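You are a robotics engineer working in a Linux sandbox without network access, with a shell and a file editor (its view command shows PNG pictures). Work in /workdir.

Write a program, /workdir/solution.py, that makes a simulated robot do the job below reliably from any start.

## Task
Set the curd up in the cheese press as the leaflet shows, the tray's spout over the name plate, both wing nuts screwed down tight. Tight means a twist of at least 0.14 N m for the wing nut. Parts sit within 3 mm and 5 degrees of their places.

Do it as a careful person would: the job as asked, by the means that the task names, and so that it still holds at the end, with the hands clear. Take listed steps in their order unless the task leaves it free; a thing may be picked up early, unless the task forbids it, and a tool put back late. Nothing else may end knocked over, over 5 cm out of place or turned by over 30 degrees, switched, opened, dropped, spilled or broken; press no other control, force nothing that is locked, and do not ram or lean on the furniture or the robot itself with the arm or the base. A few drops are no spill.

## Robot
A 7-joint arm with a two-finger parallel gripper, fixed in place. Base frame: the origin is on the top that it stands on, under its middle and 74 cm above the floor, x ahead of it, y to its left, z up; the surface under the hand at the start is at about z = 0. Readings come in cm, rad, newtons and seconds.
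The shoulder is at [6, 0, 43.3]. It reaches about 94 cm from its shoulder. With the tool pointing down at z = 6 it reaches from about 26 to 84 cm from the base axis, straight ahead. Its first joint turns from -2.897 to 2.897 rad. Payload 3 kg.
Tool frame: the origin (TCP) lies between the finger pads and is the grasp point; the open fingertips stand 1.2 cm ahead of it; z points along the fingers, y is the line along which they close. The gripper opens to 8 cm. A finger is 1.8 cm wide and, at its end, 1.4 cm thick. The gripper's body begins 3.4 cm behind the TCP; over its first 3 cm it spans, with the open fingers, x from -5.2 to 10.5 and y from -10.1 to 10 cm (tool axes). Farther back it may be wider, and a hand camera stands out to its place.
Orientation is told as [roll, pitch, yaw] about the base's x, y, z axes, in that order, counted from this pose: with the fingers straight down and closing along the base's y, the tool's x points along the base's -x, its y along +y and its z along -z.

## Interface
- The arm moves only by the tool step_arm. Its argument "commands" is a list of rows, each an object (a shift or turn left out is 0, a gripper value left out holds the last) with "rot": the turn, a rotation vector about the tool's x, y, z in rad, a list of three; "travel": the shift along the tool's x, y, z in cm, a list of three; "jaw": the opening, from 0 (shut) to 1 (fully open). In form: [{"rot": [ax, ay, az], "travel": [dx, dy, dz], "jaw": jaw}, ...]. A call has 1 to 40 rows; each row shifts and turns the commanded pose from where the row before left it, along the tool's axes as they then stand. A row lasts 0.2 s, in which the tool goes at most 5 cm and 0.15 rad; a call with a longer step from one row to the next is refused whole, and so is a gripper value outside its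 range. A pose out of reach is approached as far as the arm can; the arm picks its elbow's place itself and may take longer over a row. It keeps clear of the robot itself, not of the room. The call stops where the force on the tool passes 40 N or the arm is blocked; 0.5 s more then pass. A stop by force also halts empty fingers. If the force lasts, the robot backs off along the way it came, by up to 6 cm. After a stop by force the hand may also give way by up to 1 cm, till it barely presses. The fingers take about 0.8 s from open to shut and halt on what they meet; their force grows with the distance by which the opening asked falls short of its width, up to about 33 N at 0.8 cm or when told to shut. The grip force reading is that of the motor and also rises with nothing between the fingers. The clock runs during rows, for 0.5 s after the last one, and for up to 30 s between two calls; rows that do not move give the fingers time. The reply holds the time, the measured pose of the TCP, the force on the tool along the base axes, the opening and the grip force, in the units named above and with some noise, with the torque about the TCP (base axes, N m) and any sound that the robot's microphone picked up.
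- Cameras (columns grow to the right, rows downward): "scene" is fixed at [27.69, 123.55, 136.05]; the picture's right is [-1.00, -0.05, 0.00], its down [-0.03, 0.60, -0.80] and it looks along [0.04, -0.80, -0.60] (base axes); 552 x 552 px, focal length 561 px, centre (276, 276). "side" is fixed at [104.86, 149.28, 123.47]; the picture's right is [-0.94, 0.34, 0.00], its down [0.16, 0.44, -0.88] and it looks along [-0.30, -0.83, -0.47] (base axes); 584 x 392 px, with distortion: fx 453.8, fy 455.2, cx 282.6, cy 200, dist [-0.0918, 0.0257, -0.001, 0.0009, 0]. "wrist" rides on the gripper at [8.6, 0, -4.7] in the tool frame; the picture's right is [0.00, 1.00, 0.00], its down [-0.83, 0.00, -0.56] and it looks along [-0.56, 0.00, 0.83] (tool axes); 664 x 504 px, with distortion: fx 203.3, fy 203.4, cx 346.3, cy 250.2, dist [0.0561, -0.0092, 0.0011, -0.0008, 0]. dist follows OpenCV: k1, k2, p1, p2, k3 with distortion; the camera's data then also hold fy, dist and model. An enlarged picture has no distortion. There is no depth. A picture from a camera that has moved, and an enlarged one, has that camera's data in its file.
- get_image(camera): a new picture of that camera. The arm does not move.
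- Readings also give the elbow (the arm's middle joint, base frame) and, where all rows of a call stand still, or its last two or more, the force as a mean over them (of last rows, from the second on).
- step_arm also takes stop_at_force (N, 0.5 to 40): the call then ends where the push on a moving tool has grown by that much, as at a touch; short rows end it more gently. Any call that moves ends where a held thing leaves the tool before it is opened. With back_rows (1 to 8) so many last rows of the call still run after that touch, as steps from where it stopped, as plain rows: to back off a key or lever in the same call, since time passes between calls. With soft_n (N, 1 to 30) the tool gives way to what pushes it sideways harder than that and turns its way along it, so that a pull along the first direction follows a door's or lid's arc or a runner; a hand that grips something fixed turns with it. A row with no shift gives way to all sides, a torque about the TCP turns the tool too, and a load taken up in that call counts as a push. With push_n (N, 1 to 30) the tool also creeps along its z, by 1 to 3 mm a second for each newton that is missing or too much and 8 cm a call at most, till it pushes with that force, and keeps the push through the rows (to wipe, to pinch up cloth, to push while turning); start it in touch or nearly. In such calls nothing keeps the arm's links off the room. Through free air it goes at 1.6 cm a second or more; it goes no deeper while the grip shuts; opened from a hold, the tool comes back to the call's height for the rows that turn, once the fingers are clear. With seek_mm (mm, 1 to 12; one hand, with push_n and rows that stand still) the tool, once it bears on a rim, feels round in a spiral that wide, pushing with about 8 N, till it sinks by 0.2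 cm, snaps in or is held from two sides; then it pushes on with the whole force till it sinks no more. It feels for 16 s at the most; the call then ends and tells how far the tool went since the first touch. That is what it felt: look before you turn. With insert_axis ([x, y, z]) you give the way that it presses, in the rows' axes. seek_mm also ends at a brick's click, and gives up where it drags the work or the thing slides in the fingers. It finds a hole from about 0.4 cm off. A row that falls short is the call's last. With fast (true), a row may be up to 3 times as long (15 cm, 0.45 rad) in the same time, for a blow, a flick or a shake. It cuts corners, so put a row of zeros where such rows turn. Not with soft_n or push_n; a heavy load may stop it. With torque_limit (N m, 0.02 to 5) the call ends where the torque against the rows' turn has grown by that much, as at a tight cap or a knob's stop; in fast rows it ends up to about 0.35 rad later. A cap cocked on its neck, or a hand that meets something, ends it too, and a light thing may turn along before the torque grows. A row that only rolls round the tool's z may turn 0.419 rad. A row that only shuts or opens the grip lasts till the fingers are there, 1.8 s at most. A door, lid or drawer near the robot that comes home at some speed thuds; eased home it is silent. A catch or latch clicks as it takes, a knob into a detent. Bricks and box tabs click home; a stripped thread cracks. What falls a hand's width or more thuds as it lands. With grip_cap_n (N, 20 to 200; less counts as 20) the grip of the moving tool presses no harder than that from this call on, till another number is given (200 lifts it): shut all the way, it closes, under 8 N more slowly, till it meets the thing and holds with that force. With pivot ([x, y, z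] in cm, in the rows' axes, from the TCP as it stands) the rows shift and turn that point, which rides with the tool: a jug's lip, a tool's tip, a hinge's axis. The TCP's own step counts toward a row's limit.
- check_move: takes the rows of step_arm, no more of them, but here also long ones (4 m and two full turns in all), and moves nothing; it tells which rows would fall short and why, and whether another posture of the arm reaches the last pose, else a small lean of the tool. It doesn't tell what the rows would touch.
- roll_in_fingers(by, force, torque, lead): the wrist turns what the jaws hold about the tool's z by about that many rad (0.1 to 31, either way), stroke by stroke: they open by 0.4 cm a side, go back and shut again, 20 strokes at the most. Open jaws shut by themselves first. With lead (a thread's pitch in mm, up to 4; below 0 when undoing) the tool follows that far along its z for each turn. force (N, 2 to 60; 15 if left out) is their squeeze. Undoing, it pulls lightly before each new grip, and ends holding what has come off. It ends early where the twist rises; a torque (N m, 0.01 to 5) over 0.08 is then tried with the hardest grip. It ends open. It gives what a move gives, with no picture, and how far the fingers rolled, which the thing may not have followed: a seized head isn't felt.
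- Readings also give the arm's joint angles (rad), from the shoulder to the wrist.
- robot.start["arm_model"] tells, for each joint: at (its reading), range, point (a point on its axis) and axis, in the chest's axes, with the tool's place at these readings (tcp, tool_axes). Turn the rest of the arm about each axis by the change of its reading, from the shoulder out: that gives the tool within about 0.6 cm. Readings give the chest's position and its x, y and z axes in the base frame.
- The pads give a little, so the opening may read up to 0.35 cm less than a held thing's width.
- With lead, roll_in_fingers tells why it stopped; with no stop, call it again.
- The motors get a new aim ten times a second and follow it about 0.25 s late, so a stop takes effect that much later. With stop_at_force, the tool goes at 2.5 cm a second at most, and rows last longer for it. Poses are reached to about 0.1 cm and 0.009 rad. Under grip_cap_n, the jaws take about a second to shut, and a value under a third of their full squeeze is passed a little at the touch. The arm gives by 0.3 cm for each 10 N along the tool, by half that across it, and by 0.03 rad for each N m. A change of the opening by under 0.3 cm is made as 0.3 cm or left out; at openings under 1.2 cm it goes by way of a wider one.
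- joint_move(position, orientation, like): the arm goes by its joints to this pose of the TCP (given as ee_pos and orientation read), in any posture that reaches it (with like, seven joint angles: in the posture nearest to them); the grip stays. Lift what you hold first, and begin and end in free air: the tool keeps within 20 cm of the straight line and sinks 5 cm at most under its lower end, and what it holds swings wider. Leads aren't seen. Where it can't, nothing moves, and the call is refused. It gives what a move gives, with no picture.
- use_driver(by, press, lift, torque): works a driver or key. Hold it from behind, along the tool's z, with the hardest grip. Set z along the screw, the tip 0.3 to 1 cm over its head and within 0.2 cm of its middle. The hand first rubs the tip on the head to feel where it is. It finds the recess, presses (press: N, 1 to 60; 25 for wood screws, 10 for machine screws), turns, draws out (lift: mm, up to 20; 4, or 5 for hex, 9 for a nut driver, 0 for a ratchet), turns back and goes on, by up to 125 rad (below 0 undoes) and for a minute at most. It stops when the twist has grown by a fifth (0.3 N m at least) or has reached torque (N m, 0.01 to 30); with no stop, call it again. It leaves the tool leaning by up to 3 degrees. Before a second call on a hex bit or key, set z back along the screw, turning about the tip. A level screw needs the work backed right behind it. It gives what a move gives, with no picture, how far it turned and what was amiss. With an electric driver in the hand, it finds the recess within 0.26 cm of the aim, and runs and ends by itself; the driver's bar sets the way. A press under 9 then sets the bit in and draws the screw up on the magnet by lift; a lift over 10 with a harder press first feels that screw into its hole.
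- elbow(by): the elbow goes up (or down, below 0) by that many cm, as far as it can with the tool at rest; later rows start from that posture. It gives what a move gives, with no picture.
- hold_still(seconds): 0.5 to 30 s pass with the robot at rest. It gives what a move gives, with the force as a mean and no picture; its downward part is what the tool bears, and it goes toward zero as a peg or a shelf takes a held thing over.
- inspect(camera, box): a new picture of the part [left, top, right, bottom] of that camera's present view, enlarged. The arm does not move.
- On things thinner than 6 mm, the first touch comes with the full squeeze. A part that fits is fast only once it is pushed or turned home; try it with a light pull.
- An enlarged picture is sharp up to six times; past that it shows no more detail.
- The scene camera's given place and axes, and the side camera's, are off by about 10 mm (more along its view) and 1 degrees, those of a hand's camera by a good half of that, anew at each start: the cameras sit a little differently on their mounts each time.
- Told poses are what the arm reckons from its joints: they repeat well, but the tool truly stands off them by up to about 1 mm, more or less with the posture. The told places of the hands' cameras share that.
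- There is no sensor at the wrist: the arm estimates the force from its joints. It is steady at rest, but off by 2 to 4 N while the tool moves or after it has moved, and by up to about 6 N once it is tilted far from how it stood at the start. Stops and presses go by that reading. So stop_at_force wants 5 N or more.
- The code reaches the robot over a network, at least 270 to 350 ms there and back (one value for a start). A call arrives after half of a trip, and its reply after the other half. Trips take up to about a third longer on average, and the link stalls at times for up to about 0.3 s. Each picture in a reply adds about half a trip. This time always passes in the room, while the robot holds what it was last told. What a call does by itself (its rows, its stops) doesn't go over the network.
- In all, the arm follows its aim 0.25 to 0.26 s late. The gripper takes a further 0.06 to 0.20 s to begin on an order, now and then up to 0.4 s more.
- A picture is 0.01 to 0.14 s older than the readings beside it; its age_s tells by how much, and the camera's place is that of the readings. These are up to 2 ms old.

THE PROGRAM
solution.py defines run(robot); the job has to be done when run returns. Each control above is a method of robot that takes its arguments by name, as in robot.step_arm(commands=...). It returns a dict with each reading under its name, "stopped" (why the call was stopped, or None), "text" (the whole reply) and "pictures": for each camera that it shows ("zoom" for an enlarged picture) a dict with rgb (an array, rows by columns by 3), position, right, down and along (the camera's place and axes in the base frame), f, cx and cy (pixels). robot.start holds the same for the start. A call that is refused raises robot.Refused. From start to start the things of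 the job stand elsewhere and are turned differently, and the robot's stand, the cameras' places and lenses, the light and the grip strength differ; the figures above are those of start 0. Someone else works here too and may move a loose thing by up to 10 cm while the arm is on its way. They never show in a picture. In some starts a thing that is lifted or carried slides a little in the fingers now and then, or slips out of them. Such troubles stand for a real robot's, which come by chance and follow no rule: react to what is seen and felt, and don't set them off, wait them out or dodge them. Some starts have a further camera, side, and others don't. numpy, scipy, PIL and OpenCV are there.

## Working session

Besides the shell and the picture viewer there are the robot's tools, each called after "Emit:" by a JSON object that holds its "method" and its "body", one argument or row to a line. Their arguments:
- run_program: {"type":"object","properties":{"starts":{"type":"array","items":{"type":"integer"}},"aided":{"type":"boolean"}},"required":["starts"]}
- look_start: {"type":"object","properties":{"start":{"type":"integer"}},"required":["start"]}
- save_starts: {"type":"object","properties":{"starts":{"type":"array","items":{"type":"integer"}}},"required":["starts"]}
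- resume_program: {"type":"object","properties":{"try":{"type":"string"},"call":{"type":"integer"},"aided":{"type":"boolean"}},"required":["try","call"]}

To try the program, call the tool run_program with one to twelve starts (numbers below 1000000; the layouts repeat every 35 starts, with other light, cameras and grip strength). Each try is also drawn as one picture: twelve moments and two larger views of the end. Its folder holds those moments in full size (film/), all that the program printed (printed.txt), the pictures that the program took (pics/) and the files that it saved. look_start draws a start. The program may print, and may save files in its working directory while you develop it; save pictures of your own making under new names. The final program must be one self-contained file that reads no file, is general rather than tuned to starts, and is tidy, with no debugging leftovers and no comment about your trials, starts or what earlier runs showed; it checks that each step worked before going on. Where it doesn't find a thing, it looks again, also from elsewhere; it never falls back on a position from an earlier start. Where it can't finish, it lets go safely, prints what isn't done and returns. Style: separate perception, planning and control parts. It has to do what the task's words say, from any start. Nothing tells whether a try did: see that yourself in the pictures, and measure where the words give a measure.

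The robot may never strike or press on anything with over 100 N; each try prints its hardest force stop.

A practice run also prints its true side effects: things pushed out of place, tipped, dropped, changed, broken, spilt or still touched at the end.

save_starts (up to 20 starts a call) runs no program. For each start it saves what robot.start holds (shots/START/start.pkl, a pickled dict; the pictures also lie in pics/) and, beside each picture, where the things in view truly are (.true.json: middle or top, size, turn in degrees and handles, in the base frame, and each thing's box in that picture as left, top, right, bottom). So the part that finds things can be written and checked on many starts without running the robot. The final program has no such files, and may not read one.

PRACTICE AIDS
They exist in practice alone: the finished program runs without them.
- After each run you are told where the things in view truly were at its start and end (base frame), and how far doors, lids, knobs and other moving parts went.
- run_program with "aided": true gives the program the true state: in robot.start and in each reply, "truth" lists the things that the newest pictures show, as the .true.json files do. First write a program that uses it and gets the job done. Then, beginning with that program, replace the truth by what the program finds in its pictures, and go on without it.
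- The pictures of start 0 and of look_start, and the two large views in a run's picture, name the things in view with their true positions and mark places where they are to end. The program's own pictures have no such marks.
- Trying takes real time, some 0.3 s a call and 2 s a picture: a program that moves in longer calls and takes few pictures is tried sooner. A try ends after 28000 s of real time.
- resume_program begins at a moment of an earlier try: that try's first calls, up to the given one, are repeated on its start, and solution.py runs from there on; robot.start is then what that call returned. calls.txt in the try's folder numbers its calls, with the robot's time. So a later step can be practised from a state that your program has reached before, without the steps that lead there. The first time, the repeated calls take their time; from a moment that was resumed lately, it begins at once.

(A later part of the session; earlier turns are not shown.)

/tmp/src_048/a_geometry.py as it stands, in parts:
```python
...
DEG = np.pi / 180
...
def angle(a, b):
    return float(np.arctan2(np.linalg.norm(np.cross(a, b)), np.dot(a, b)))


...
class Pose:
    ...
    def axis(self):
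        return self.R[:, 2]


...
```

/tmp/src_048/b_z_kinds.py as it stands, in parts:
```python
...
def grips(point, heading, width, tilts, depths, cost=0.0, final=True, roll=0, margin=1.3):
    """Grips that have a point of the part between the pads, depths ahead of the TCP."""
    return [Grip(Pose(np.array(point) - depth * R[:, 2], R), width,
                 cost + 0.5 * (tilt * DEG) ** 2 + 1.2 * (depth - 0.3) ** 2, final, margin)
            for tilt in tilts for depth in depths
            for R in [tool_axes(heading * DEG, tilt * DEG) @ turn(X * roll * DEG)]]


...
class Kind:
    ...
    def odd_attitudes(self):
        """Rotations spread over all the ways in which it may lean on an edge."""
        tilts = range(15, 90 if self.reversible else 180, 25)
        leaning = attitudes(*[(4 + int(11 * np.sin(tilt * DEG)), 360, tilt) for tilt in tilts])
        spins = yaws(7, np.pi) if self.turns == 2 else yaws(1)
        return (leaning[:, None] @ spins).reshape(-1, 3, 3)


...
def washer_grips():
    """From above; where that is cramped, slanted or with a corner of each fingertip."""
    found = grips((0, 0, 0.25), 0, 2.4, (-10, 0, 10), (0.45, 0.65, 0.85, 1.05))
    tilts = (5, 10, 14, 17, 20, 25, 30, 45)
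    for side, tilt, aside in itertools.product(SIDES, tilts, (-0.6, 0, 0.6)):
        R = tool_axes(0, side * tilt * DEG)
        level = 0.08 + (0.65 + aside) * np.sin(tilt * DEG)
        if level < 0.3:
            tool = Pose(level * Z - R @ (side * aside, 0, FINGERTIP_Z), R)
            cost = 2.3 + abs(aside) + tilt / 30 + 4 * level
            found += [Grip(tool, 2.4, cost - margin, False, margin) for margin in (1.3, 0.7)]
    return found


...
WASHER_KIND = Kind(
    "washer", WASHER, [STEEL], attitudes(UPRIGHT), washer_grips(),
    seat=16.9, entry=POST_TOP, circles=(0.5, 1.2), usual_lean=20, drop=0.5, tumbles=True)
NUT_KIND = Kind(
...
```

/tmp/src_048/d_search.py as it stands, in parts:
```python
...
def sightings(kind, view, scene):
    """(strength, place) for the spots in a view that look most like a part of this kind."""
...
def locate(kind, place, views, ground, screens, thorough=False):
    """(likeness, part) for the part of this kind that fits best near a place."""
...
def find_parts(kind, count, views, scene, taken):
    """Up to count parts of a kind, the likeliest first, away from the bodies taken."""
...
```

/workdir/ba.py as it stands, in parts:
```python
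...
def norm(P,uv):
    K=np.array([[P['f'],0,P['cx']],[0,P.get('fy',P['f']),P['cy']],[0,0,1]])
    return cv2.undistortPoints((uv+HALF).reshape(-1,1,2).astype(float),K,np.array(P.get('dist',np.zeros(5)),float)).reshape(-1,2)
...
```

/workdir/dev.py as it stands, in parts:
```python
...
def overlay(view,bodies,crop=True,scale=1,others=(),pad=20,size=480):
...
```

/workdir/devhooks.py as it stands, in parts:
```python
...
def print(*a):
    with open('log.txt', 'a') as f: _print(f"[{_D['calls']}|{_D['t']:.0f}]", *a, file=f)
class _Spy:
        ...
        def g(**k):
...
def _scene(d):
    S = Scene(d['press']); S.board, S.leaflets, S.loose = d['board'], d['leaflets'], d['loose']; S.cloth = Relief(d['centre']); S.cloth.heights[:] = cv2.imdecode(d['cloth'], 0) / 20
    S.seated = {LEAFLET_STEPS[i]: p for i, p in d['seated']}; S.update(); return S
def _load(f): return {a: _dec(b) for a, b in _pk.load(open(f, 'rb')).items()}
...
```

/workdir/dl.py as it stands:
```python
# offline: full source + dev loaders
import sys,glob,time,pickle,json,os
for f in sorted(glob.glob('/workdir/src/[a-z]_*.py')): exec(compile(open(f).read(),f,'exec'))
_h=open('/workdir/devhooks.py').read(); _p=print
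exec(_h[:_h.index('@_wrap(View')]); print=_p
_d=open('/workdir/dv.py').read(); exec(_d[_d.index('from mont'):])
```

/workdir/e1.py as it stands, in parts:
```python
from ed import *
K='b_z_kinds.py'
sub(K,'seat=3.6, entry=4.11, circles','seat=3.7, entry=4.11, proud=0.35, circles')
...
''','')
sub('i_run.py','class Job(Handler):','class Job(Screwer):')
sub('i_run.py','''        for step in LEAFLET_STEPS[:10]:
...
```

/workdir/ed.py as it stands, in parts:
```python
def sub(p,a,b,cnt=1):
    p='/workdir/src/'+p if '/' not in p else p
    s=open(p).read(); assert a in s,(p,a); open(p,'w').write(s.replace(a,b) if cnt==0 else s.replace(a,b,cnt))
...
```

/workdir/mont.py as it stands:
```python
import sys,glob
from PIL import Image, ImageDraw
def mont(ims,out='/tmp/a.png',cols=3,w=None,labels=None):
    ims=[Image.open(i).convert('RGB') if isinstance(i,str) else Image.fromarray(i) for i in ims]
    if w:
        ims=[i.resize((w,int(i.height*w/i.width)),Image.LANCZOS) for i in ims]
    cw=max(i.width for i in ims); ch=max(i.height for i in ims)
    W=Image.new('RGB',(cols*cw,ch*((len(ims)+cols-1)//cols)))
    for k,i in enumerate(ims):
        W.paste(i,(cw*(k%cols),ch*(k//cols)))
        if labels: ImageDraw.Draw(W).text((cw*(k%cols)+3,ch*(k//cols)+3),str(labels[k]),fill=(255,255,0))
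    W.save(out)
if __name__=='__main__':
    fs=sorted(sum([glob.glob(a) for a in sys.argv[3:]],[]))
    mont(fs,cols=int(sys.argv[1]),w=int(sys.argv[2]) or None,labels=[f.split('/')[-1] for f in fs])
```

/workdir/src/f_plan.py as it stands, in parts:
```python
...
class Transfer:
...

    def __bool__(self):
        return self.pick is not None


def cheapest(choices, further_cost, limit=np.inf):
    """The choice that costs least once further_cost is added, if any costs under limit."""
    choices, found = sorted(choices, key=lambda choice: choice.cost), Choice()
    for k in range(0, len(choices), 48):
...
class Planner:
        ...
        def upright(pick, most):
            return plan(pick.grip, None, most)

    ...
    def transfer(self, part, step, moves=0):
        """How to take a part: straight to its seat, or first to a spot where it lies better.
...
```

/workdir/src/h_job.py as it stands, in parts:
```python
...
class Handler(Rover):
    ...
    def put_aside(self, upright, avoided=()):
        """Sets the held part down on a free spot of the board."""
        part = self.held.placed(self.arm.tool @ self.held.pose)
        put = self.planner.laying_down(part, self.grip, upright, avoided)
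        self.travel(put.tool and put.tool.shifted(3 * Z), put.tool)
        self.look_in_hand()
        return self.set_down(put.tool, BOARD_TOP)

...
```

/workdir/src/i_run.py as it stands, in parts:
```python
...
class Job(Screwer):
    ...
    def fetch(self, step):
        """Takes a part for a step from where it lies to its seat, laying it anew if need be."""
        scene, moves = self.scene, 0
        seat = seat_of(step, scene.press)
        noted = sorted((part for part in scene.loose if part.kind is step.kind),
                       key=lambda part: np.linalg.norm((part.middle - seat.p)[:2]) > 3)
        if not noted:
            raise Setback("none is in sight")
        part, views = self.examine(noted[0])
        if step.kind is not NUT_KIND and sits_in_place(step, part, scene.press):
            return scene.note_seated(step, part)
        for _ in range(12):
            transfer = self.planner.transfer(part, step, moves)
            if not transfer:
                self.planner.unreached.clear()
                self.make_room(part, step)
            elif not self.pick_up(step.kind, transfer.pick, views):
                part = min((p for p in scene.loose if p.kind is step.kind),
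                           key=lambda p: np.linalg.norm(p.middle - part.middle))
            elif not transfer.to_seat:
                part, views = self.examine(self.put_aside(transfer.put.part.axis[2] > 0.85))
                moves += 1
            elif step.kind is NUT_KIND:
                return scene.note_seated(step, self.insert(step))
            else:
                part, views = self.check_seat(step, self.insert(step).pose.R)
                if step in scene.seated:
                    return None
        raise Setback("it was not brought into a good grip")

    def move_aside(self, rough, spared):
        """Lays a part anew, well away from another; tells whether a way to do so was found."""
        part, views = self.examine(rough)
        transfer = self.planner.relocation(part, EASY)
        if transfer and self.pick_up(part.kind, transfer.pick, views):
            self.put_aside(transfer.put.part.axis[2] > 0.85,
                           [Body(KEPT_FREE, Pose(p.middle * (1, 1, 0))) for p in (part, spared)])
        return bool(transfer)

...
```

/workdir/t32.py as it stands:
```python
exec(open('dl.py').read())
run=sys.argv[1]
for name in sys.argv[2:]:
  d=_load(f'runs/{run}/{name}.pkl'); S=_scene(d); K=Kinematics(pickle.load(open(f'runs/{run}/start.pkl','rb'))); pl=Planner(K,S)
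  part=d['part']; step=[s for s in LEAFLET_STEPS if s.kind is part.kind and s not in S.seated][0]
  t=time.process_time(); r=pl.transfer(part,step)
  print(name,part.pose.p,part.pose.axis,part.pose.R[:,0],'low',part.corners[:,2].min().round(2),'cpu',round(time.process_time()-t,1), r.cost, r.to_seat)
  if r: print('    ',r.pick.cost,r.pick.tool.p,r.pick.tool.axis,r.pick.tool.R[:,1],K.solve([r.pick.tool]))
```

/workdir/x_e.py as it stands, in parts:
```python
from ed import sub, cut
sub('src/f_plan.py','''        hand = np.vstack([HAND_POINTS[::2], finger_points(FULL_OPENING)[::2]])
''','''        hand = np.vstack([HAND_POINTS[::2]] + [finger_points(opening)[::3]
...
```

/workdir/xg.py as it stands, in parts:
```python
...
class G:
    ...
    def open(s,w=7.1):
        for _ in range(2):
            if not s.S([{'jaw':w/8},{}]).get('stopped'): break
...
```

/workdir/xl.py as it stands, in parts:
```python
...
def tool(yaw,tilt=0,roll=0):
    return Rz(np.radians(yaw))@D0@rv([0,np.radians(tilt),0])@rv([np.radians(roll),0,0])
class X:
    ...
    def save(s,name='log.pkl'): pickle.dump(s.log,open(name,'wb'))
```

```bash
cd /workdir && sed -n '/^\[918/,$p' runs/068_start227/log.txt | grep "SURVEY" | cut -c1-150; python3 mont.py 3 400 runs/068_start227/ov_0564*exam.jpg runs/068_start227/ov_0687*exam.jpg runs/068_start227/ov_0763*exam.jpg runs/068_start227/ov_0918*exam.jpg runs/068_start192/ov_0186*exam.jpg runs/068_start192/ov_0214*exam.jpg; sed -n '1,/^class Scene/p' src/d_search.py
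```

```text
[941|1856] SURVEY ['was[-31. -19.]', 'win[32. -7.]', 'win[32. -3.]']
[963|1905] SURVEY ['was[ 7. -2.]', 'win[32. -3.]', 'win[32. -7.]']
[996|1977] SURVEY ['was[30. 10.]', 'win[32. -7.]', 'win[32. -3.]']
[1017|2032] SURVEY ['was[-33. -17.]', 'win[32. -3.]', 'win[32. -7.]']
[1037|2072] SURVEY ['was[-0. -6.]', 'win[32. -7.]', 'win[32. -3.]']
[1066|2136] SURVEY ['was[34. -5.]', 'win[32. -7.]', 'win[32. -3.]']
[1094|2199] SURVEY ['was[ 4. -1.]', 'win[32. -7.]', 'win[32. -3.]']
[1118|2248] SURVEY ['was[ 2. -5.]', 'win[32. -7.]', 'win[32. -3.]']
[1154|2329] SURVEY ['was[-3. -6.]', 'win[32. -7.]', 'win[32. -3.]']
[1182|2399] SURVEY ['was[ 4. -4.]', 'win[32. -3.]', 'win[32. -7.]']


# ======================================================================================
# Perception: finding things
# ======================================================================================

SLIDE, DIRECTIONS = 12, 8
SURE = 0.4
HALO = yaws(24)[:, 0]


def grain(shape):
    """The step, in cm, by which a shape's outline is slid over a picture."""
    return float(np.clip(0.07 * shape.reach, 0.12, 0.5))


def edge_maps(patch):
    """How clearly each cell of a patch shows an edge across each of several directions."""
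    gx, gy = (cv2.Sobel(patch, -1, 1 - k, k) / 4 for k in (0, 1))
    xx, xy, yy = ((a * b).sum(-1) for a, b in ((gx, gx), (gx, gy), (gy, gy)))
    a = (np.arange(DIRECTIONS, dtype=np.float32) * np.pi / DIRECTIONS)[:, None, None]
    across = np.sqrt(np.abs(xx * np.cos(a) ** 2 + xy * np.sin(2 * a) + yy * np.sin(a) ** 2))
    pure = np.maximum(across - 1.3 * np.roll(across, DIRECTIONS // 2, axis=0), 0)
    return np.array([cv2.GaussianBlur(p / (p + 0.08), (0, 0), 0.6) for p in pure])


def slide_outline(view, shape, rotations, middle, colours=None):
    """Slides a shape in each rotation over the picture round middle.

    Gives each rotation's best score, and the pixel at which the shape's middle then lies.
    """
    step = grain(shape) * view.pixels_per_cm(middle)
    half = int(2 * shape.reach / grain(shape)) + SLIDE
    size, centre = 2 * half + 1, view.project(middle)
    grid = centre + step * (np.dstack(np.meshgrid(np.arange(size), np.arange(size))) - half)
    body = Body(shape, Pose(middle - shape.middle))
    maps = edge_maps(view.strips(body, grid, 0.55 * step)) * view.inside(grid)
    slides = np.array(list(itertools.product(range(-SLIDE, SLIDE + 1), repeat=2)))

    def cells(points):
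        pixels = view.project((points - shape.middle) @ rotations.transpose(0, 2, 1) + middle)
        index = np.clip(np.round((pixels - centre) / step), SLIDE - half, half - SLIDE) + half
        return pixels, (index @ (1, size)).astype(np.int32)

    every = max(1, (len(shape.points) + len(shape.walls)) // 130)
    points, tangents, seen = shape.edges((view.eye.p - middle) @ rotations + shape.middle, every)
    pixels, index = cells(points)
    ahead = cells(points + 0.01 * tangents)[0] - pixels
    direction = np.round(np.arctan2(ahead[..., 0], -ahead[..., 1]) / np.pi * DIRECTIONS)
    index += (direction % DIRECTIONS).astype(np.int32) * size ** 2
    shifts = (slides @ (1, size)).astype(np.int32)
    scores = np.array([maps.take(i[s, None] + shifts).mean(0) for i, s in zip(index, seen)])
    if colours:
        patch = view.tint(colours, grid)
        scores *= [0.3 + patch.take(i[:, None] + shifts).mean(0) for i in cells(shape.filling)[1]]
    return scores.max(1), centre + step * slides[scores.argmax(1)]


def peaks(image, radius, least):
    """The pixels (column, row) that top an image within radius, highest first."""
    size = 2 * int(radius) + 1
    tops = (image > least) & (image >= cv2.dilate(image, np.ones((size, size))))
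    rows, columns = np.nonzero(tops)
    return np.c_[columns, rows][np.argsort(-image[rows, columns])]


def best(finds):
    """The first in rank of some (score, body) pairs."""
    return max(finds, key=lambda find: find[0], default=(0.0, None))


def refit(body, views, spans, leeway, screens=(), least_shown=0.7):
    """The best of several fits, one from each span, as (support, body)."""
    bodies = [fit(body, views, narrowing(span), leeway, screens) for span in spans]
    return best((support(b, views, screens, least_shown), b) for b in bodies)


def camera_mount(views, reach):
    """(support, pose): where the camera truly sits on the hand, from a view of each open finger.

    It is sought up to reach from where the views have it, and further along its line of sight.
    """
    tool, eye = views[0].tool, views[0].eye
    both = list(dict.fromkeys(views))

    def from_start(shift):
        H, b = np.eye(3) * 1e-3, np.zeros(3)
        for side, view in zip(SIDES, views):
            finger = open_fingers_shape([side])
            middle = tool(finger.middle)
            ray = view.ray(slide_outline(view, finger, tool.R[None], middle + shift)[1][0])
            across = np.eye(3) - np.outer(ray, ray)
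            H, b = H + across, b + across @ (eye.p - middle)
        fingers = Body(open_fingers_shape(SIDES), tool.shifted(np.linalg.solve(H, b)))
        fingers = fit(fingers, both, [0.2, 0.12, 0.07, 0.04, 0.025, 0.02], slack(1, 1, 1, 1))
        return support(fingers, both), fingers.pose.inv() @ eye

    for view in views:
        view.screens = []
    return best(from_start(eye.R @ shift * reach)
                for shift in itertools.product((-1, 0, 1), (-1, 0, 1), (-1.5, 0, 1.5)))


def press_candidates(view):
    """Places where something green and large enough for the bed may lie on the table."""
    logs = view.logs(1.5)
    green = np.minimum(logs[..., 1] - logs[..., 0], logs[..., 1] - logs[..., 2] + 0.05) > 0.1
    grid = np.dstack(np.meshgrid(*[np.arange(-110.0, 111)] * 2, [BED_TOP]))
    top = sample(green.astype(np.float32), view.project(grid))
    top *= view.shows(grid.reshape(-1, 3)).reshape(top.shape)
    score = cv2.GaussianBlur(top, (0, 0), 4.5) - cv2.GaussianBlur(top, (0, 0), 13)
    places = [grid[row, column] for column, row in peaks(score, 8, 0.2)]
    return [p for p in places if np.linalg.norm(p[:2]) < 90]


def press_near(view, place, screens=()):
    """(support, body) for the press near a place, whichever way round it stands."""
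    middle, rotations = np.r_[place[:2], PRESS.middle[2]], yaws(45, np.pi)
    scores, pixels = slide_outline(view, PRESS, rotations, middle)
    starts = [Pose(view.on_level(pixels[k], middle[2]) - PRESS.middle, rotations[k])
              for k in np.argsort(-scores)[:2]]
    return best(refit(Body(PRESS, pose), [view], (1.2, 0.7), slack(2, 0.05, 0.1, 5), screens)
                for pose in starts)


def press_again(press, views, screens):
    """(support, body) for the press, sought all round its last pose if that fits badly."""
    leeway = slack(1, 0.05, 0.1, 3)
    found = refit(press, views, (0.8, 0.4, 0.15), leeway, screens, 0.4)
    for reach in (2.0, 1.0, 0.5):
        if found[0] < 1.5 * SURE:
            starts = [found[1].placed(found[1].pose.shifted(reach * R[0])) for R in yaws(8)]
            found = best([found] + [refit(start, views, (0.6 * reach,), leeway, screens, 0.4)
                                    for start in starts])
    return found


def name_plate_sides(press, view):
    """How yellow the strip is along each long side of the bed, the -y side first."""
    strip = np.mgrid[-2.5:2.6:0.25, 6.4:7.0:0.05, 1.8:3.4:0.2].reshape(3, -1).T
    shares = []
    for side in SIDES:
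        points = press.pose(strip * (1, side, 1))
        shares.append(view.tint(YELLOW, view.project(points)[None]).mean()
                      * view.shows(points, [press]).mean())
    return np.array(shares)


def find_leaflets(board, overview, views):
    """The leaflet that faces the board from a long side, in a list; empty if none is seen."""
    u, v = np.mgrid[-19:20:5.4, 0.06:1:0.17].reshape(2, -1)
    face = np.c_[u, 9.6 * v, 26.5 * v]
    beside = np.vstack([face[:6] - 4 * X, face[-6:] + 4 * X, face[::6] * X - 2 * Y])
    feet = np.mgrid[-50:51:1.5, 14:36:1.5, 0:1].reshape(3, -1).T
    paper = cv2.GaussianBlur(overview.tint(PAPER, overview.grid(1)), (0, 0), 2)
    guesses = []
    for side, askew in itertools.product(yaws(2), range(-12, 13, 4)):
        places = board.pose(feet @ side.T)
        R = board.pose.R @ side @ turn(Z * askew * DEG)
        inner, outer = (sample(paper, overview.project(places[:, None] + p @ R.T)).mean(1)
                        for p in (face, beside))
        k = np.argmax(inner - outer)
        guesses.append((inner[k] - outer[k], Pose(places[k], R)))
    guesses.sort(key=lambda guess: -guess[0])
    score, leaflet = best(refit(Body(LEAFLET, pose), [overview, *views], (3.0,),
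                                slack(3, 0.1, 0.3, 5)) for _, pose in guesses[:4])
    return [leaflet] if max(score, guesses[0][0]) > 0.3 else []


def cloth_heights(relief, views, screens):
    """A generous mound wherever the views agree on a broad patch of yellow or green."""
    every = 4
    cells = np.moveaxis(np.indices(np.array(relief.heights.shape) // every), 0, -1) * every
    places = relief.places(cells + every / 2, 1.5)
    seen, coloured = np.zeros((2, *places.shape[:2]))
    for view in views:
        shown = view.shows(places.reshape(-1, 3), screens).reshape(seen.shape)
        seen += shown
        coloured += shown * (view.tint(YELLOW + GREEN, view.project(places)) > 0.15)
    patch = (coloured > 0.7 * seen).astype(np.uint8)
    for operation, size in ((cv2.MORPH_CLOSE, 3), (cv2.MORPH_OPEN, 17), (cv2.MORPH_DILATE, 3)):
        disc = cv2.getStructuringElement(cv2.MORPH_ELLIPSE, (size, size))
        patch = cv2.morphologyEx(patch, operation, disc)
    inward = cv2.distanceTransform(patch, cv2.DIST_L2, 3) * every * relief.CELL
    return cv2.resize(np.minimum(2.0 * inward, 11), relief.heights.shape[::-1])


def circle_votes(view, kind, pixels, cell):
    """How clearly the circles of a kind show round each of a grid of pixels."""
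    step = np.linalg.norm(np.median(np.diff(pixels, axis=0), axis=(0, 1)))
    maps = edge_maps(view.strips(Part(kind, Pose()), pixels, 0.5 * step))
    votes = 1.0
    for radius in kind.circles:
        ring = 0.0
        for k in range(2 * DIRECTIONS):
            a = k * np.pi / DIRECTIONS
            shift = np.round(radius / cell * np.array([np.sin(a), np.cos(a)])).astype(int)
            ring += np.roll(maps[k % DIRECTIONS], -shift, (0, 1)) / (2 * DIRECTIONS)
        votes = votes * ring
    return votes ** (1 / len(kind.circles))


def sightings(kind, view, scene):
    """(strength, place) for the spots in a view that look most like a part of this kind."""
    size = min(kind.shape.reach, 1.5 if kind is CROSSBAR_KIND else 3.0)
    cell = max(0.13, max(kind.circles) / 16 if kind.circles else size / 7)
    rim = view.on_level(np.array([(0, 0), (0, 1), (1, 0), (1, 1)]) * view.size, 2.0)[:, :2]
    low, high = view.eye.p[:2] + np.clip([rim.min(0), rim.max(0)] - view.eye.p[:2], -50, 50)
    pixels = view.project(np.dstack(np.meshgrid(np.arange(low[0], high[0], cell),
                                                np.arange(low[1], high[1], cell), [2.0])))
    tint = view.tint(kind.colours, pixels) * view.inside(pixels)
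    inner, outer = (cv2.GaussianBlur(tint, (0, 0), share * size / cell) for share in (0.5, 1.3))
    strength = inner - outer
    if kind.circles:
        strength = circle_votes(view, kind, pixels, cell) * np.minimum(3 * inner, 1)
    found = []
    for column, row in peaks(strength.astype(np.float32), size / cell, 0.04)[:25]:
        pixel = pixels[row, column]
        place = scene.ground.landing(view.eye.p, view.ray(pixel), min(kind.shape.middle[2], 1.0))
        seated = any(np.linalg.norm(np.cross(view.ray(pixel), part.middle - view.eye.p)) < size
                     for part in scene.stack if part.kind is kind)
        if not seated and scene.may_hold_part(place) and view.shows(place[None], scene.fixtures)[0]:
            level = scene.ground.under(place) + kind.shape.middle[2]
            found.append((strength[row, column], view.on_level(pixel, level)))
    return found[:4]


def likeness(part, views, screens, least_shown=0.7, give=0.0):
    """How well the views bear out both the edges and the colour of a part."""
    kind = part.kind

    def tints(points_for):
        shown = [(view, points_for(view)) for view in views]
        shown = [(view, points[view.shows(points, screens)]) for view, points in shown]
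        return [view.tint(kind.colours, view.project(points)[None]).mean()
                for view, points in shown if len(points) > 5] or [0.0]

    score = support(part, views, screens, least_shown, give)
    score *= min(1.0, 0.2 + 2.5 * max(tints(lambda view: part.pose(kind.shape.filling))))
    if kind.stands_out:
        halo = tints(lambda view: part.middle + (kind.shape.reach + 0.4) * HALO @ view.eye.R.T)
        score *= max(0.5, 1 - 3 * np.mean(halo))
    rise = abs(part.pose.axis[2]) if kind.reversible else part.pose.axis[2]
    return score * (0.75 if rise < np.cos(kind.usual_lean * DEG) else 1.0)


def resting(kind, rotation, view, pixel, middle, ground):
    """The part, turned so, that lies on the ground near middle and shows at a pixel."""
    corners = (kind.shape.corners - kind.shape.middle) @ rotation.T
    for _ in range(2):
        level = (ground.under(middle + 0.85 * corners) - corners[:, 2]).max()
        middle = view.on_level(pixel, np.clip(level, middle[2] - 1.5, middle[2] + 1.5))
    return Part(kind, Pose(middle - rotation @ kind.shape.middle, rotation))


def laid_flat(part, ground):
    """The part set exactly upright or on its side on level ground, if it nearly lies so."""
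    axis = part.pose.axis
    flat = unit(axis * (1, 1, 0)) if abs(axis[2]) < 0.5 else np.sign(axis[2]) * Z
    if angle(axis, flat) > 16 * DEG:
        return None
    part = part.turned(swing(axis, flat))
    low = part.corners[part.corners[:, 2] < part.corners[:, 2].min() + 0.3]
    levels = ground.under(low.mean(0) + 0.5 * (low - low.mean(0)))
    sink = part.corners[:, 2].min() - levels.max()
    if abs(sink) > 0.7 or np.mean(levels > levels.max() - 0.2) < 0.45:
        return None
    return part.placed(part.pose.shifted(-sink * Z))


def sharpened(part, views, ground, screens, span):
    """(likeness, part) after a fit; lying flat is taken where it fits about as well."""
    part = fit(part, views, narrowing(span), slack(1, 0.3, 10, 10), screens)
    score, flat = likeness(part, views, screens), laid_flat(part, ground)
    if flat:
        tilt = 0.1 if abs(flat.pose.axis[2]) > 0.5 else 1.0
        flat = fit(flat, views, narrowing(0.6 * span), slack(1, 0.02, tilt, 10), screens)
        flat_score = likeness(flat, views, screens, give=0.15 * (len(views) > 1))
        if flat_score > 0.9 * score:
            return max(score, flat_score), flat
    return score, part


def by_its_spout(tray, views, screens):
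    """(support, tray), turned by quarters till its spout lies where the views show one."""
    turned = [tray.placed(tray.pose @ Pose(R=R)) for R in yaws(4)]
    return best((support(Body(SPOUT, t.pose), views, screens, give=0.12), t) for t in turned)


def locate(kind, place, views, ground, screens, thorough=False):
    """(likeness, part) for the part of this kind that fits best near a place."""
    def margin(view):
        return min(*view.project(place), *view.size - view.project(place))

    def fits_from(view, middle, rotations=kind.attitudes, count=3):
        scores, pixels = slide_outline(view, kind.shape, rotations, middle, kind.colours)
        level = rotations[:, 2, 2] > 0.999
        return fits([resting(kind, rotations[k], view, pixels[k], middle, ground)
                     for k in {*np.argsort(-scores)[:count], np.argmax(scores * level)}])

    def fits(starts):
        return [sharpened(part, views, ground, screens, 2 * grain(kind.shape)) for part in starts]

    def doubtful(below):
        return 0.35 * SURE < best(found)[0] < below * SURE

    views = sorted((v for v in views if v.shows(place[None], screens)[0]), key=margin)[:-3:-1]
    found = fits_from(views[0], place) if views else []
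    if doubtful(np.inf if thorough else 1.4):
        found += fits_from(views[-1], best(found)[1].middle)
    for view in views:
        if kind.tumbles and doubtful(1.7 if thorough else 1.0):
            found += fits_from(view, best(found)[1].middle, kind.odd_attitudes, 6)
    if doubtful(np.inf) and kind is TRAY_KIND:
        return best(fits([by_its_spout(best(found)[1], views, screens)[1]]))
    if doubtful(np.inf) and thorough:
        found += fits([best(found)[1].turned(turn(R[0] * 10 * DEG)) for R in yaws(4)])
    return best(found)


def find_parts(kind, count, views, scene, taken):
    """Up to count parts of a kind, the likeliest first, away from the bodies taken."""
    def apart(place, bodies):
        return all(body.distance(place) > 0.3 and np.linalg.norm(body.middle - place) > 1.5
                   for body in bodies)

    spots = sorted((spot for view in views for spot in sightings(kind, view, scene)),
                   key=lambda spot: -spot[0])
    found, tried = [], []
    for _, place in spots:
        sure = [part for score, part in found if score > 1.3 * SURE]
        if len(sure) >= count or len(tried) > count + 7:
            break
        untried = all(np.linalg.norm((place - p)[:2]) > 5 * grain(kind.shape) for p in tried)
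        if untried and apart(place, taken + sure):
            tried.append(place)
            score, part = locate(kind, place, views, scene.ground, scene.screens)
            if score > 0.6 * SURE and scene.may_hold_part(part.middle):
                piled = any(np.linalg.norm((part.middle - body.middle)[:2]) < 0.5 * body.shape.reach
                            for body in taken if body.shape is not CROSSBAR)
                found.append((score * scene.trust_in(part) * (0.5 if piled else 1), part))
    parts = []
    for _, part in sorted(found, key=lambda find: -find[0]):
        if apart(part.middle, taken + parts):
            parts.append(part)
    return parts[:count]


def in_hand(expected, view):
    """(support, part) for a held part, which may have slid or swung between the pads.

    One picture does not tell how a coil leans or how far off it is, so only a plain slide counts.
    """
    axes, pads, coil = view.tool.R, view.tool(PAD_MIDDLE), expected.shape.coil
    leeway = (slack_along(axes, (0.001, 0.001, 0.1), (0.05, 0.05, 0.05)) if coil
              else slack_along(axes, (0.15, 0.04, 0.1), (1.5, 4, 1.5)))

    def from_start(drop, swung, span):
        pose = Pose(pads - drop * Z, turn(axes[:, 1] * swung * DEG)) @ expected.pose.shifted(-pads)
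        part = fit(expected.placed(pose), [view], narrowing(span), leeway, about=pads)
        return support(part, [view], least_shown=0.3), part

    score, part = best(from_start(0, 0, span) for span in (0.35, 0.15))
    if score < 0.6:
        drops = np.arange(0, max(1.3, expected.shape.middle[2]) + 0.1, 0.43)
        swings = (0,) if coil else (0, -12, 12, -28, 28)
        other = best(from_start(drop, swung, 0.4) for drop in drops for swung in swings)
        if other[0] > (1.4 if coil else 1.15) * score:
            score, part = other
    if coil and np.linalg.norm(part.middle - expected.middle) < 0.3:
        return score, expected
    return score, part


class Scene:
```

View /tmp/a.png

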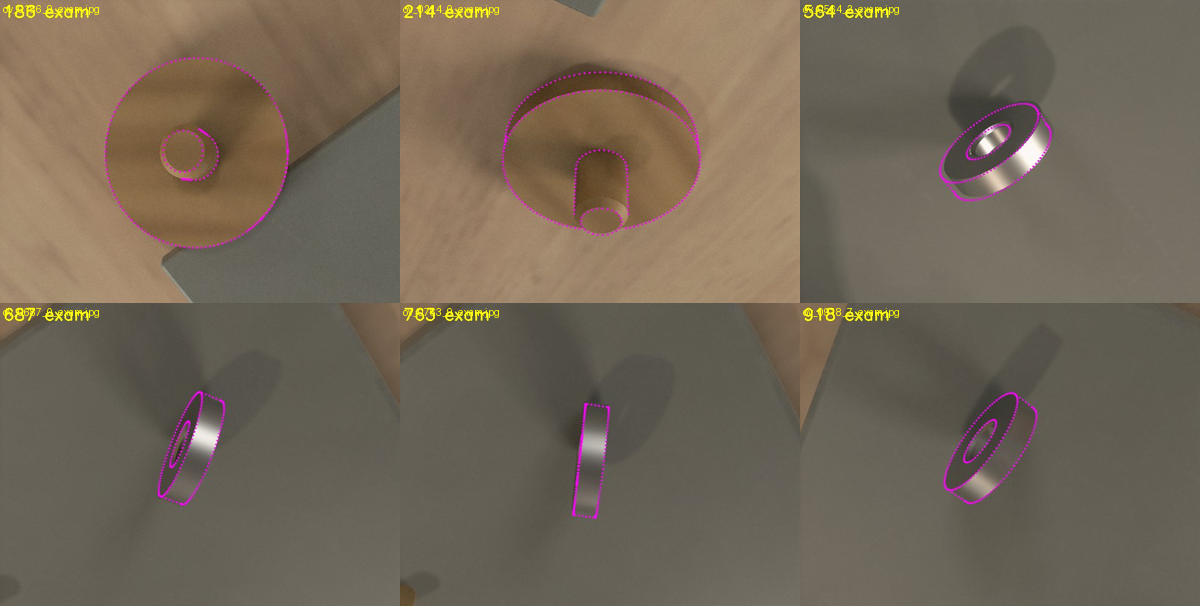

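```bash
cd /workdir && grep -h -B1 "plan seat=False.* lean \(3[3-9]\|[45][0-9]\|60\) " runs/0[2-6]*/log.txt | grep -A1 "follower" | cut -c1-140 | head; python3 - <<'EOF'
from ed import *
sub('b_z_kinds.py','''    """From above; where that is cramped, slanted or with a corner of each fingertip."""
    found = grips((0, 0, 0.25), 0, 2.4, (-10, 0, 10), (0.45, 0.65, 0.85, 1.05))
''','''    """From above; on its edge; where it is cramped, slanted or with a corner of each fingertip."""
    found = grips((0, 0, 0.25), 0, 2.4, (-10, 0, 10), (0.45, 0.65, 0.85, 1.05))
    found += grips((0, 0, 0.25), 0, 2.4, (-90, -65, 65, 90), (0.65, 0.85), final=False)
''')
sub('b_z_kinds.py','''circles=(0.5, 1.2), usual_lean=20, drop=0.5, tumbles=True)''','''circles=(0.5, 1.2), usual_lean=20, settles=56, drop=0.5,
    tumbles=True)''')
sub('b_z_kinds.py','range(15, 90 if self.reversible else 180, 25)','range(15, 91 if self.reversible else 180, 25)')
sub('f_plan.py','''    def __bool__(self):
        return self.pick is not None
''','''    def __bool__(self):
        return self.pick is not None

    def rights(self, kind):
        """Whether the part is let go so that it comes to stand upright."""
        return angle(self.put.part.axis, Z) < max(kind.settles + 1, 32) * DEG
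''')
sub('i_run.py','self.put_aside(transfer.put.part.axis[2] > 0.85))','self.put_aside(transfer.rights(step.kind)))')
sub('i_run.py','self.put_aside(transfer.put.part.axis[2] > 0.85,','self.put_aside(transfer.rights(part.kind),')
EOF
cat > t40.py <<'EOF'
exec(open('dl.py').read())
run='068_start227'
for f in sorted(glob.glob(f'runs/{run}/survey_*.pkl'),key=lambda f:int(f.split('_')[-1][:-4])):
    n=int(f.split('_')[-1][:-4])
    if n<480: continue
    d=_load(f); S=_scene(d); views=d['views']; true=S.press.pose([20.5,-6.45,2.4] if n<640 else [30.1,10.35,2.4])
    spots=sorted((s for v in views for s in sightings(WASHER_KIND,v,S)),key=lambda s:-s[0])
    ranks=[(k,round(float(s),2)) for k,(s,p) in enumerate(spots) if np.linalg.norm((p-true)[:2])<1.6]
    sc,p=locate(WASHER_KIND,true-.9*Z,views,S.ground,S.screens)
    S.false_leads=[]; got=find_parts(WASHER_KIND,1+(n<500),views,S,S.stack)
    print(n,len(spots),'top',[round(float(s),2) for s,_ in spots[:9:4]],ranks,'locate',round(sc,2),p and (p.middle-true,p.pose.axis[2].round(2)),'found',[round(float(np.linalg.norm(g.middle-true)),1) for g in got],flush=True)
EOF
(OMP_NUM_THREADS=1 python3 t40.py > /tmp/o1 & OMP_NUM_THREADS=1 python3 t32.py 068_start227 exam_564 exam_627 exam_687 exam_763 > /tmp/o2; wait); cat /tmp/o1 /tmp/o2
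```

```text
494 24 top [0.57, 0.4, 0.36] [(7, 0.36), (15, 0.34)] locate 0.39 (array([ 0.14, -0.02,  0.04]), np.float64(-0.0)) found [8.4, 25.7]
557 24 top [0.45, 0.36, 0.35] [(1, 0.38), (13, 0.33)] locate 0.39 (array([ 0.12, -0.07,  0.03]), np.float64(0.0)) found [0.1]
590 20 top [0.52, 0.4, 0.36] [(1, 0.42), (15, 0.27)] locate 0.34 (array([-0.02, -0.03,  0.07]), np.float64(-0.0)) found [20.8]
622 21 top [0.5, 0.37, 0.34] [(3, 0.38), (8, 0.34)] locate 0.37 (array([-0.15,  0.1 ,  0.06]), np.float64(0.0)) found [0.2]
941 20 top [0.54, 0.4, 0.35] [(14, 0.3)] locate 0.24 (array([-0.13, -0.09,  0.25]), np.float64(0.35)) found [24.5]
963 24 top [0.45, 0.37, 0.36] [(17, 0.3)] locate 0.32 (array([-0.01, -0.14,  0.04]), np.float64(-0.0)) found [34.4]
996 21 top [0.47, 0.37, 0.31] [(7, 0.35), (10, 0.3)] locate 0.29 (array([-0.33, -0.2 ,  0.01]), np.float64(-0.0)) found [0.3]
1017 24 top [0.47, 0.36, 0.36] [(14, 0.31)] locate 0.32 (array([ 0.01, -0.09, -0.  ]), np.float64(-0.0)) found [68.3]
1037 20 top [0.47, 0.35, 0.31] [] locate 0.5 (array([-0.35, -0.16,  0.05]), np.float64(0.01)) found [32.7]
1066 21 top [0.49, 0.39, 0.32] [(7, 0.34)] locate 0.32 (array([-0.39,  0.04,  0.07]), np.float64(-0.14)) found [35.6]
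1094 20 top [0.48, 0.36, 0.31] [] locate 0.49 (array([-0.32, -0.19,  0.07]), np.float64(-0.01)) found [31.0]
1118 22 top [0.45, 0.37, 0.35] [(10, 0.34), (15, 0.27)] locate 0.36 (array([-0.07,  0.03,  0.08]), np.float64(-0.02)) found [0.1]
1154 21 top [0.48, 0.37, 0.32] [(7, 0.34), (12, 0.29)] locate 0.26 (array([-0.36, -0.21, -0.  ]), np.float64(0.0)) found [37.4]
1182 24 top [0.47, 0.36, 0.35] [(10, 0.35), (15, 0.3)] locate 0.33 (array([-0.01, -0.13,  0.  ]), np.float64(0.0)) found [37.7]
exam_564 [37.75  5.87  2.38] [0.31 0.95 0.01] [-0.95  0.31 -0.03] low 1.18 cpu 1.6 4.279831093384918 False
     2.791000715476854 [37.82  6.1   3.03] [ 0.    0.01 -1.  ] [-0.95  0.31  0.  ] (array([[ 0.17,  0.67,  0.01,  2.75, -0.03, -0.29, -1.06]]), array([1.31]))
exam_627 [37.86  6.37  2.36] [-0.33 -0.94  0.  ] [ 0.93 -0.33 -0.14] low 1.17 cpu 1.2 4.141605961157351 False
     2.889137223473488 [37.78  6.14  3.21] [-0. -0. -1.] [-0.94  0.33  0.  ] (array([[ 0.21,  0.66, -0.02,  2.75, -0.02, -0.27, -1.01]]), array([1.23]))
exam_687 [ 42.79 -12.33   2.13] [ 0.97 -0.23 -0.  ] [-0.02 -0.1  -0.99] low 0.94 cpu 1.3 2.3941891232818024 False
     1.3685816829387751 [ 43.38 -12.47   2.9 ] [-0.41  0.1  -0.91] [0.23 0.97 0.  ] (array([[-0.32,  0.7 ,  0.  ,  2.3 , -0.07,  0.58, -0.02]]), array([0.]))
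exam_763 [ 42.81 -12.36   2.4 ] [ 1.    0.05 -0.03] [-0.03 -0.01 -1.  ] low 1.19 cpu 1.2 2.3176694294385354 False
     1.0874636051937878 [ 43.35 -12.34   2.98] [-0.45 -0.02 -0.89] [-0.05  1.    0.  ] (array([[-0.28,  0.7 , -0.01,  2.3 , -0.25,  0.6 , -0.1 ]]), array([0.01]))
```

```bash
cd /workdir && sed -n '184,194p' runs/068_start192/calls.txt | cut -c1-250; ls runs/068_start192/ | grep -v "ov_\|hand_\|seat_" | tr '\n' ' '; cat > t41.py <<'EOF'
exec(open('dl.py').read())
d=_load('runs/068_start192/pick_191.pkl'); Image.fromarray(overlay(d['view'],[d['part']],crop=False,size=700)).save('/tmp/a.png'); print(d['view'].tool.p,d['view'].tool.axis,d['part'].pose.p)
EOF
python3 t41.py; sed -n '1,200p' src/b_shapes.py | sed -n '/^PRESS\|^FOLLOWER\|^BOARD\|^def finger_solids/,+6p' | head -70; sed -n '/^class Relief/,$p' src/a_geometry.py
```

```text
184 445.1 s inspect
185 450.3 s joint_move
186 450.6 s inspect
187 462.2 s step_arm
188 466.4 s joint_move
189 467.6 s joint_move
190 467.9 s check_move
191 468.4 s inspect
192 470.4 s step_arm
193 472.3 s step_arm
194 474.8 s joint_move
calls.txt check_152.pkl check_181.pkl check_57.pkl exam_119.pkl exam_156.pkl exam_186.pkl exam_214.pkl exam_237.pkl exam_263.pkl exam_286.pkl exam_29.pkl exam_309.pkl exam_335.pkl exam_358.pkl exam_381.pkl exam_407.pkl exam_441.pkl exam_465.pkl exam_490.pkl exam_514.pkl exam_63.pkl exam_67.pkl film film.png log.txt pick_191.pkl pick_418.pkl pics printed.txt solution.py start.pkl state_152.pkl state_181.pkl state_25.pkl state_57.pkl survey_21.pkl survey_210.pkl survey_233.pkl survey_259.pkl survey_282.pkl survey_305.pkl survey_331.pkl survey_354.pkl survey_377.pkl survey_403.pkl survey_437.pkl survey_461.pkl survey_486.pkl survey_510.pkl [71.59 51.16  7.14] [ 0.3   0.3  -0.91] [72.23 51.7   0.56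]
BOARD_TOP, BED_TOP, RAIL_TOP = 1.2, 3.6, 2.0
POST_X, POST_RADIUS, POST_TOP, THREAD_FOOT = 8.5, 0.395, 18.3, 15.4
THREAD_PITCH = 0.125


def round_part(radius, height, bore=0.0, mouth=0.0, step=0.1):
    rings = [(r, z, 0, 0) for r in (radius, mouth) if r for z in (0, height)]
FOLLOWER = Shape([Tube(3.08, 0.17, 1.0), Tube(2.9, 0, 1.0), Tube(0.8, 1.0, 3.1)],
                 rings=[(3.08, 0.17, 0, 0), (3.08, 1.0, 0, 0), (0.8, 1.0, 0, 0), (0.6, 3.2, 0, 0)],
                 walls=[(3.08, 0.17, 1.0, 0, 0), (0.8, 1.0, 3.0, 0, 0)], step=0.15)
BLOCK = round_part(1.895, 2.8, bore=0.86, mouth=0.93)
CROSSBAR = crossbar_shape()
SPRING = Shape([Tube(0.79, 0.1, 2.7), Tube(0.68, 0, 2.8)], walls=[(0.79, 0.2, 2.6, 0, 0)],
               rings=[(0.79, 0.07, 0, 0), (0.79, 2.73, 0, 0)], step=0.08, coil=True)
PRESS = press_shape()
POST_TIP, POST_PAIR = post_tips([0]), post_tips([-POST_X, POST_X])
BOARD = board_shape()
LEAFLET = leaflet_shape()
KEPT_FREE = Shape([Tube(9, 0, 2)])
ROBOT_STAND = Shape([box((-30, 14.7), (-13.1, 21.7), (6.4, 10)), Tube(8.5, 10, 50, at=(6, 0))])

def finger_solids(opening):
    solids = []
    for s in SIDES:
        y = s * opening / 2
        pad = [(x, y + s * d, z) for d in (0, 1.4) for w, z in ((0.89, -0.47), (0.89, 0.95),
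                                                                 (0.65, FINGERTIP_Z))
               for x in (-w, w)]
class Relief:
    """How high things stand over the table, as a grid round a centre."""

    CELL, HALF = 0.125, (480, 420)

    def __init__(self, centre):
        self.centre = centre
        self.heights = np.zeros((2 * self.HALF[0], 2 * self.HALF[1]), np.float32)

    def with_bodies(self, bodies, heights=0.0):
        relief = Relief(self.centre)
        np.maximum(self.heights, heights, out=relief.heights)
        for body in bodies:
            for solid in body.shape.solids:
                corners = body.pose(solid.corners)
                cells = self.cells(corners)
                low, high = np.maximum(cells.min(0) - 1, 0), cells.max(0) + 2
                window = relief.heights[low[0]:high[0], low[1]:high[1]]
                above = self.places(np.argwhere(np.ones(window.shape)) + low, 60.0)
                down = np.tile(-body.pose.R[2], (len(above), 1))
                top = 60.0 - solid.entry(body.pose.local(above), down, 0.0)
                np.maximum(window, top.reshape(window.shape), out=window)
        return relief

    def cells(self, points):
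        cells = self.centre.local(points)[..., :2] / self.CELL + self.HALF
        return np.clip(cells, 0, np.array(self.heights.shape) - 1).astype(np.int32)

    def places(self, cells, z):
        local = (cells + 0.5 - self.HALF) * self.CELL
        return self.centre(np.concatenate([local, np.full_like(local[..., :1], z)], -1))

    def under(self, points):
        cells = self.cells(points)
        return self.heights[cells[..., 0], cells[..., 1]]

    def landing(self, origin, ray, over):
        """Where a downward ray first comes within over of the top."""
        points = origin + np.arange(4, 150, 0.2)[:, None] * ray
        return points[np.argmax(points[:, 2] - over <= self.under(points))]

    def widened(self):
        """(margin, heights) with everything grown sideways by rising margins."""
        levels, heights = [(0.0, self.heights)], self.heights
        for step in range(1, 13):
            kernel = cv2.MORPH_RECT if step % 2 else cv2.MORPH_CROSS
            heights = cv2.dilate(heights, cv2.getStructuringElement(kernel, (3, 3)))
            if step in (1, 2, 4, 7, 12):
                levels.append((step * self.CELL, heights))
        return levels

    def gaps(self, points):
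        """For sets of points, the least height over each widened top."""
        index = self.cells(points) @ np.array([self.heights.shape[1], 1], np.int32)
        return [(points[..., 2] - heights.take(index)).min(-1) for _, heights in self.widened]

    def headroom(self, points):
        """For sets of points, the least height over everything that is near them."""
        cells = self.cells(points)
        return (points[..., 2] - self.widened[-1][1][cells[..., 0], cells[..., 1]]).min(-1)

    def clearance(self, points):
        """How far sets of points keep from everything. Room underneath counts double."""
        margins = [margin for margin, _ in self.widened]
        least = [np.maximum(margin, 2 * gap)
                 for margin, gap in zip([-np.inf] + margins, self.gaps(points))]
        return np.minimum(np.min(least, axis=0), margins[-1])


def around(place, radius):
    return place + radius * np.vstack([np.eye(3), -np.eye(3)])


def padded(body, margin):
    """The body's corners, moved out from its middle by a margin."""
    return body.corners + margin * unit(body.corners - body.middle)
```

View /tmp/a.png

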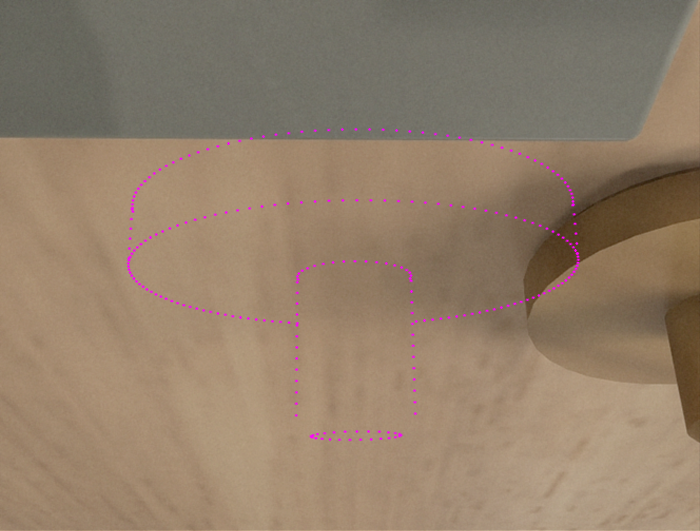

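```bash
cd /workdir && ls && wc -l src/* && ls runs | tail -30
```

```text
__pycache__
ba.py
build.py
cal1.pkl
cal1.py
cal2.py
cal3.pkl
cal3.py
col.pkl
dev.py
devhooks.py
dl.py
dv.py
e1.py
e2.py
e3.py
e4.py
ed.py
gt.py
kin_test.py
lg.sh
meas1.py
meas2.py
meas3.py
meas4.py
meas5.py
mock.py
mont.py
mounts.pkl
pics
runs
shots
show.py
solution.py
src
start0
summ.py
t1.py
t10.py
t11.py
t12.py
t13.py
t14.py
t15.py
t16.py
t17.py
t18.py
t19.py
t2.py
t20.py
t21.py
t22.py
t23.py
t24.py
t25.py
t26.py
t27.py
t28.py
t29.py
t3.py
t30.py
t31.py
t32.py
t33.py
t34.py
t35.py
t36.py
t37.py
t38.py
t39.py
t4.py
t40.py
t41.py
t5.py
t6.py
t7.py
t8.py
t9.py
tri_f.py
truth.py
worlds.pkl
x_a.py
x_c.py
x_curd.py
x_e.py
x_r.py
x_screw.py
xg.py
xl.py
xl2.py
xl3.py
   380 src/a_geometry.py
   166 src/b_shapes.py
   204 src/b_z_kinds.py
   209 src/c_view.py
   441 src/d_search.py
   174 src/e_arm.py
   527 src/f_plan.py
   373 src/g_control.py
   319 src/h_job.py
   102 src/h_screw.py
   155 src/i_run.py
  3050 total
061_start110
062_start108
063_start108
064_start108
065_start195
066_start110
067_start111
067_start112
067_start114
067_start115
067_start117
067_start120
067_start143
067_start145
067_start157
067_start163
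067_start166
067_start230
068_start123
068_start126
068_start127
068_start129
068_start134
068_start137
068_start148
068_start153
068_start156
068_start159
068_start192
068_start227
```

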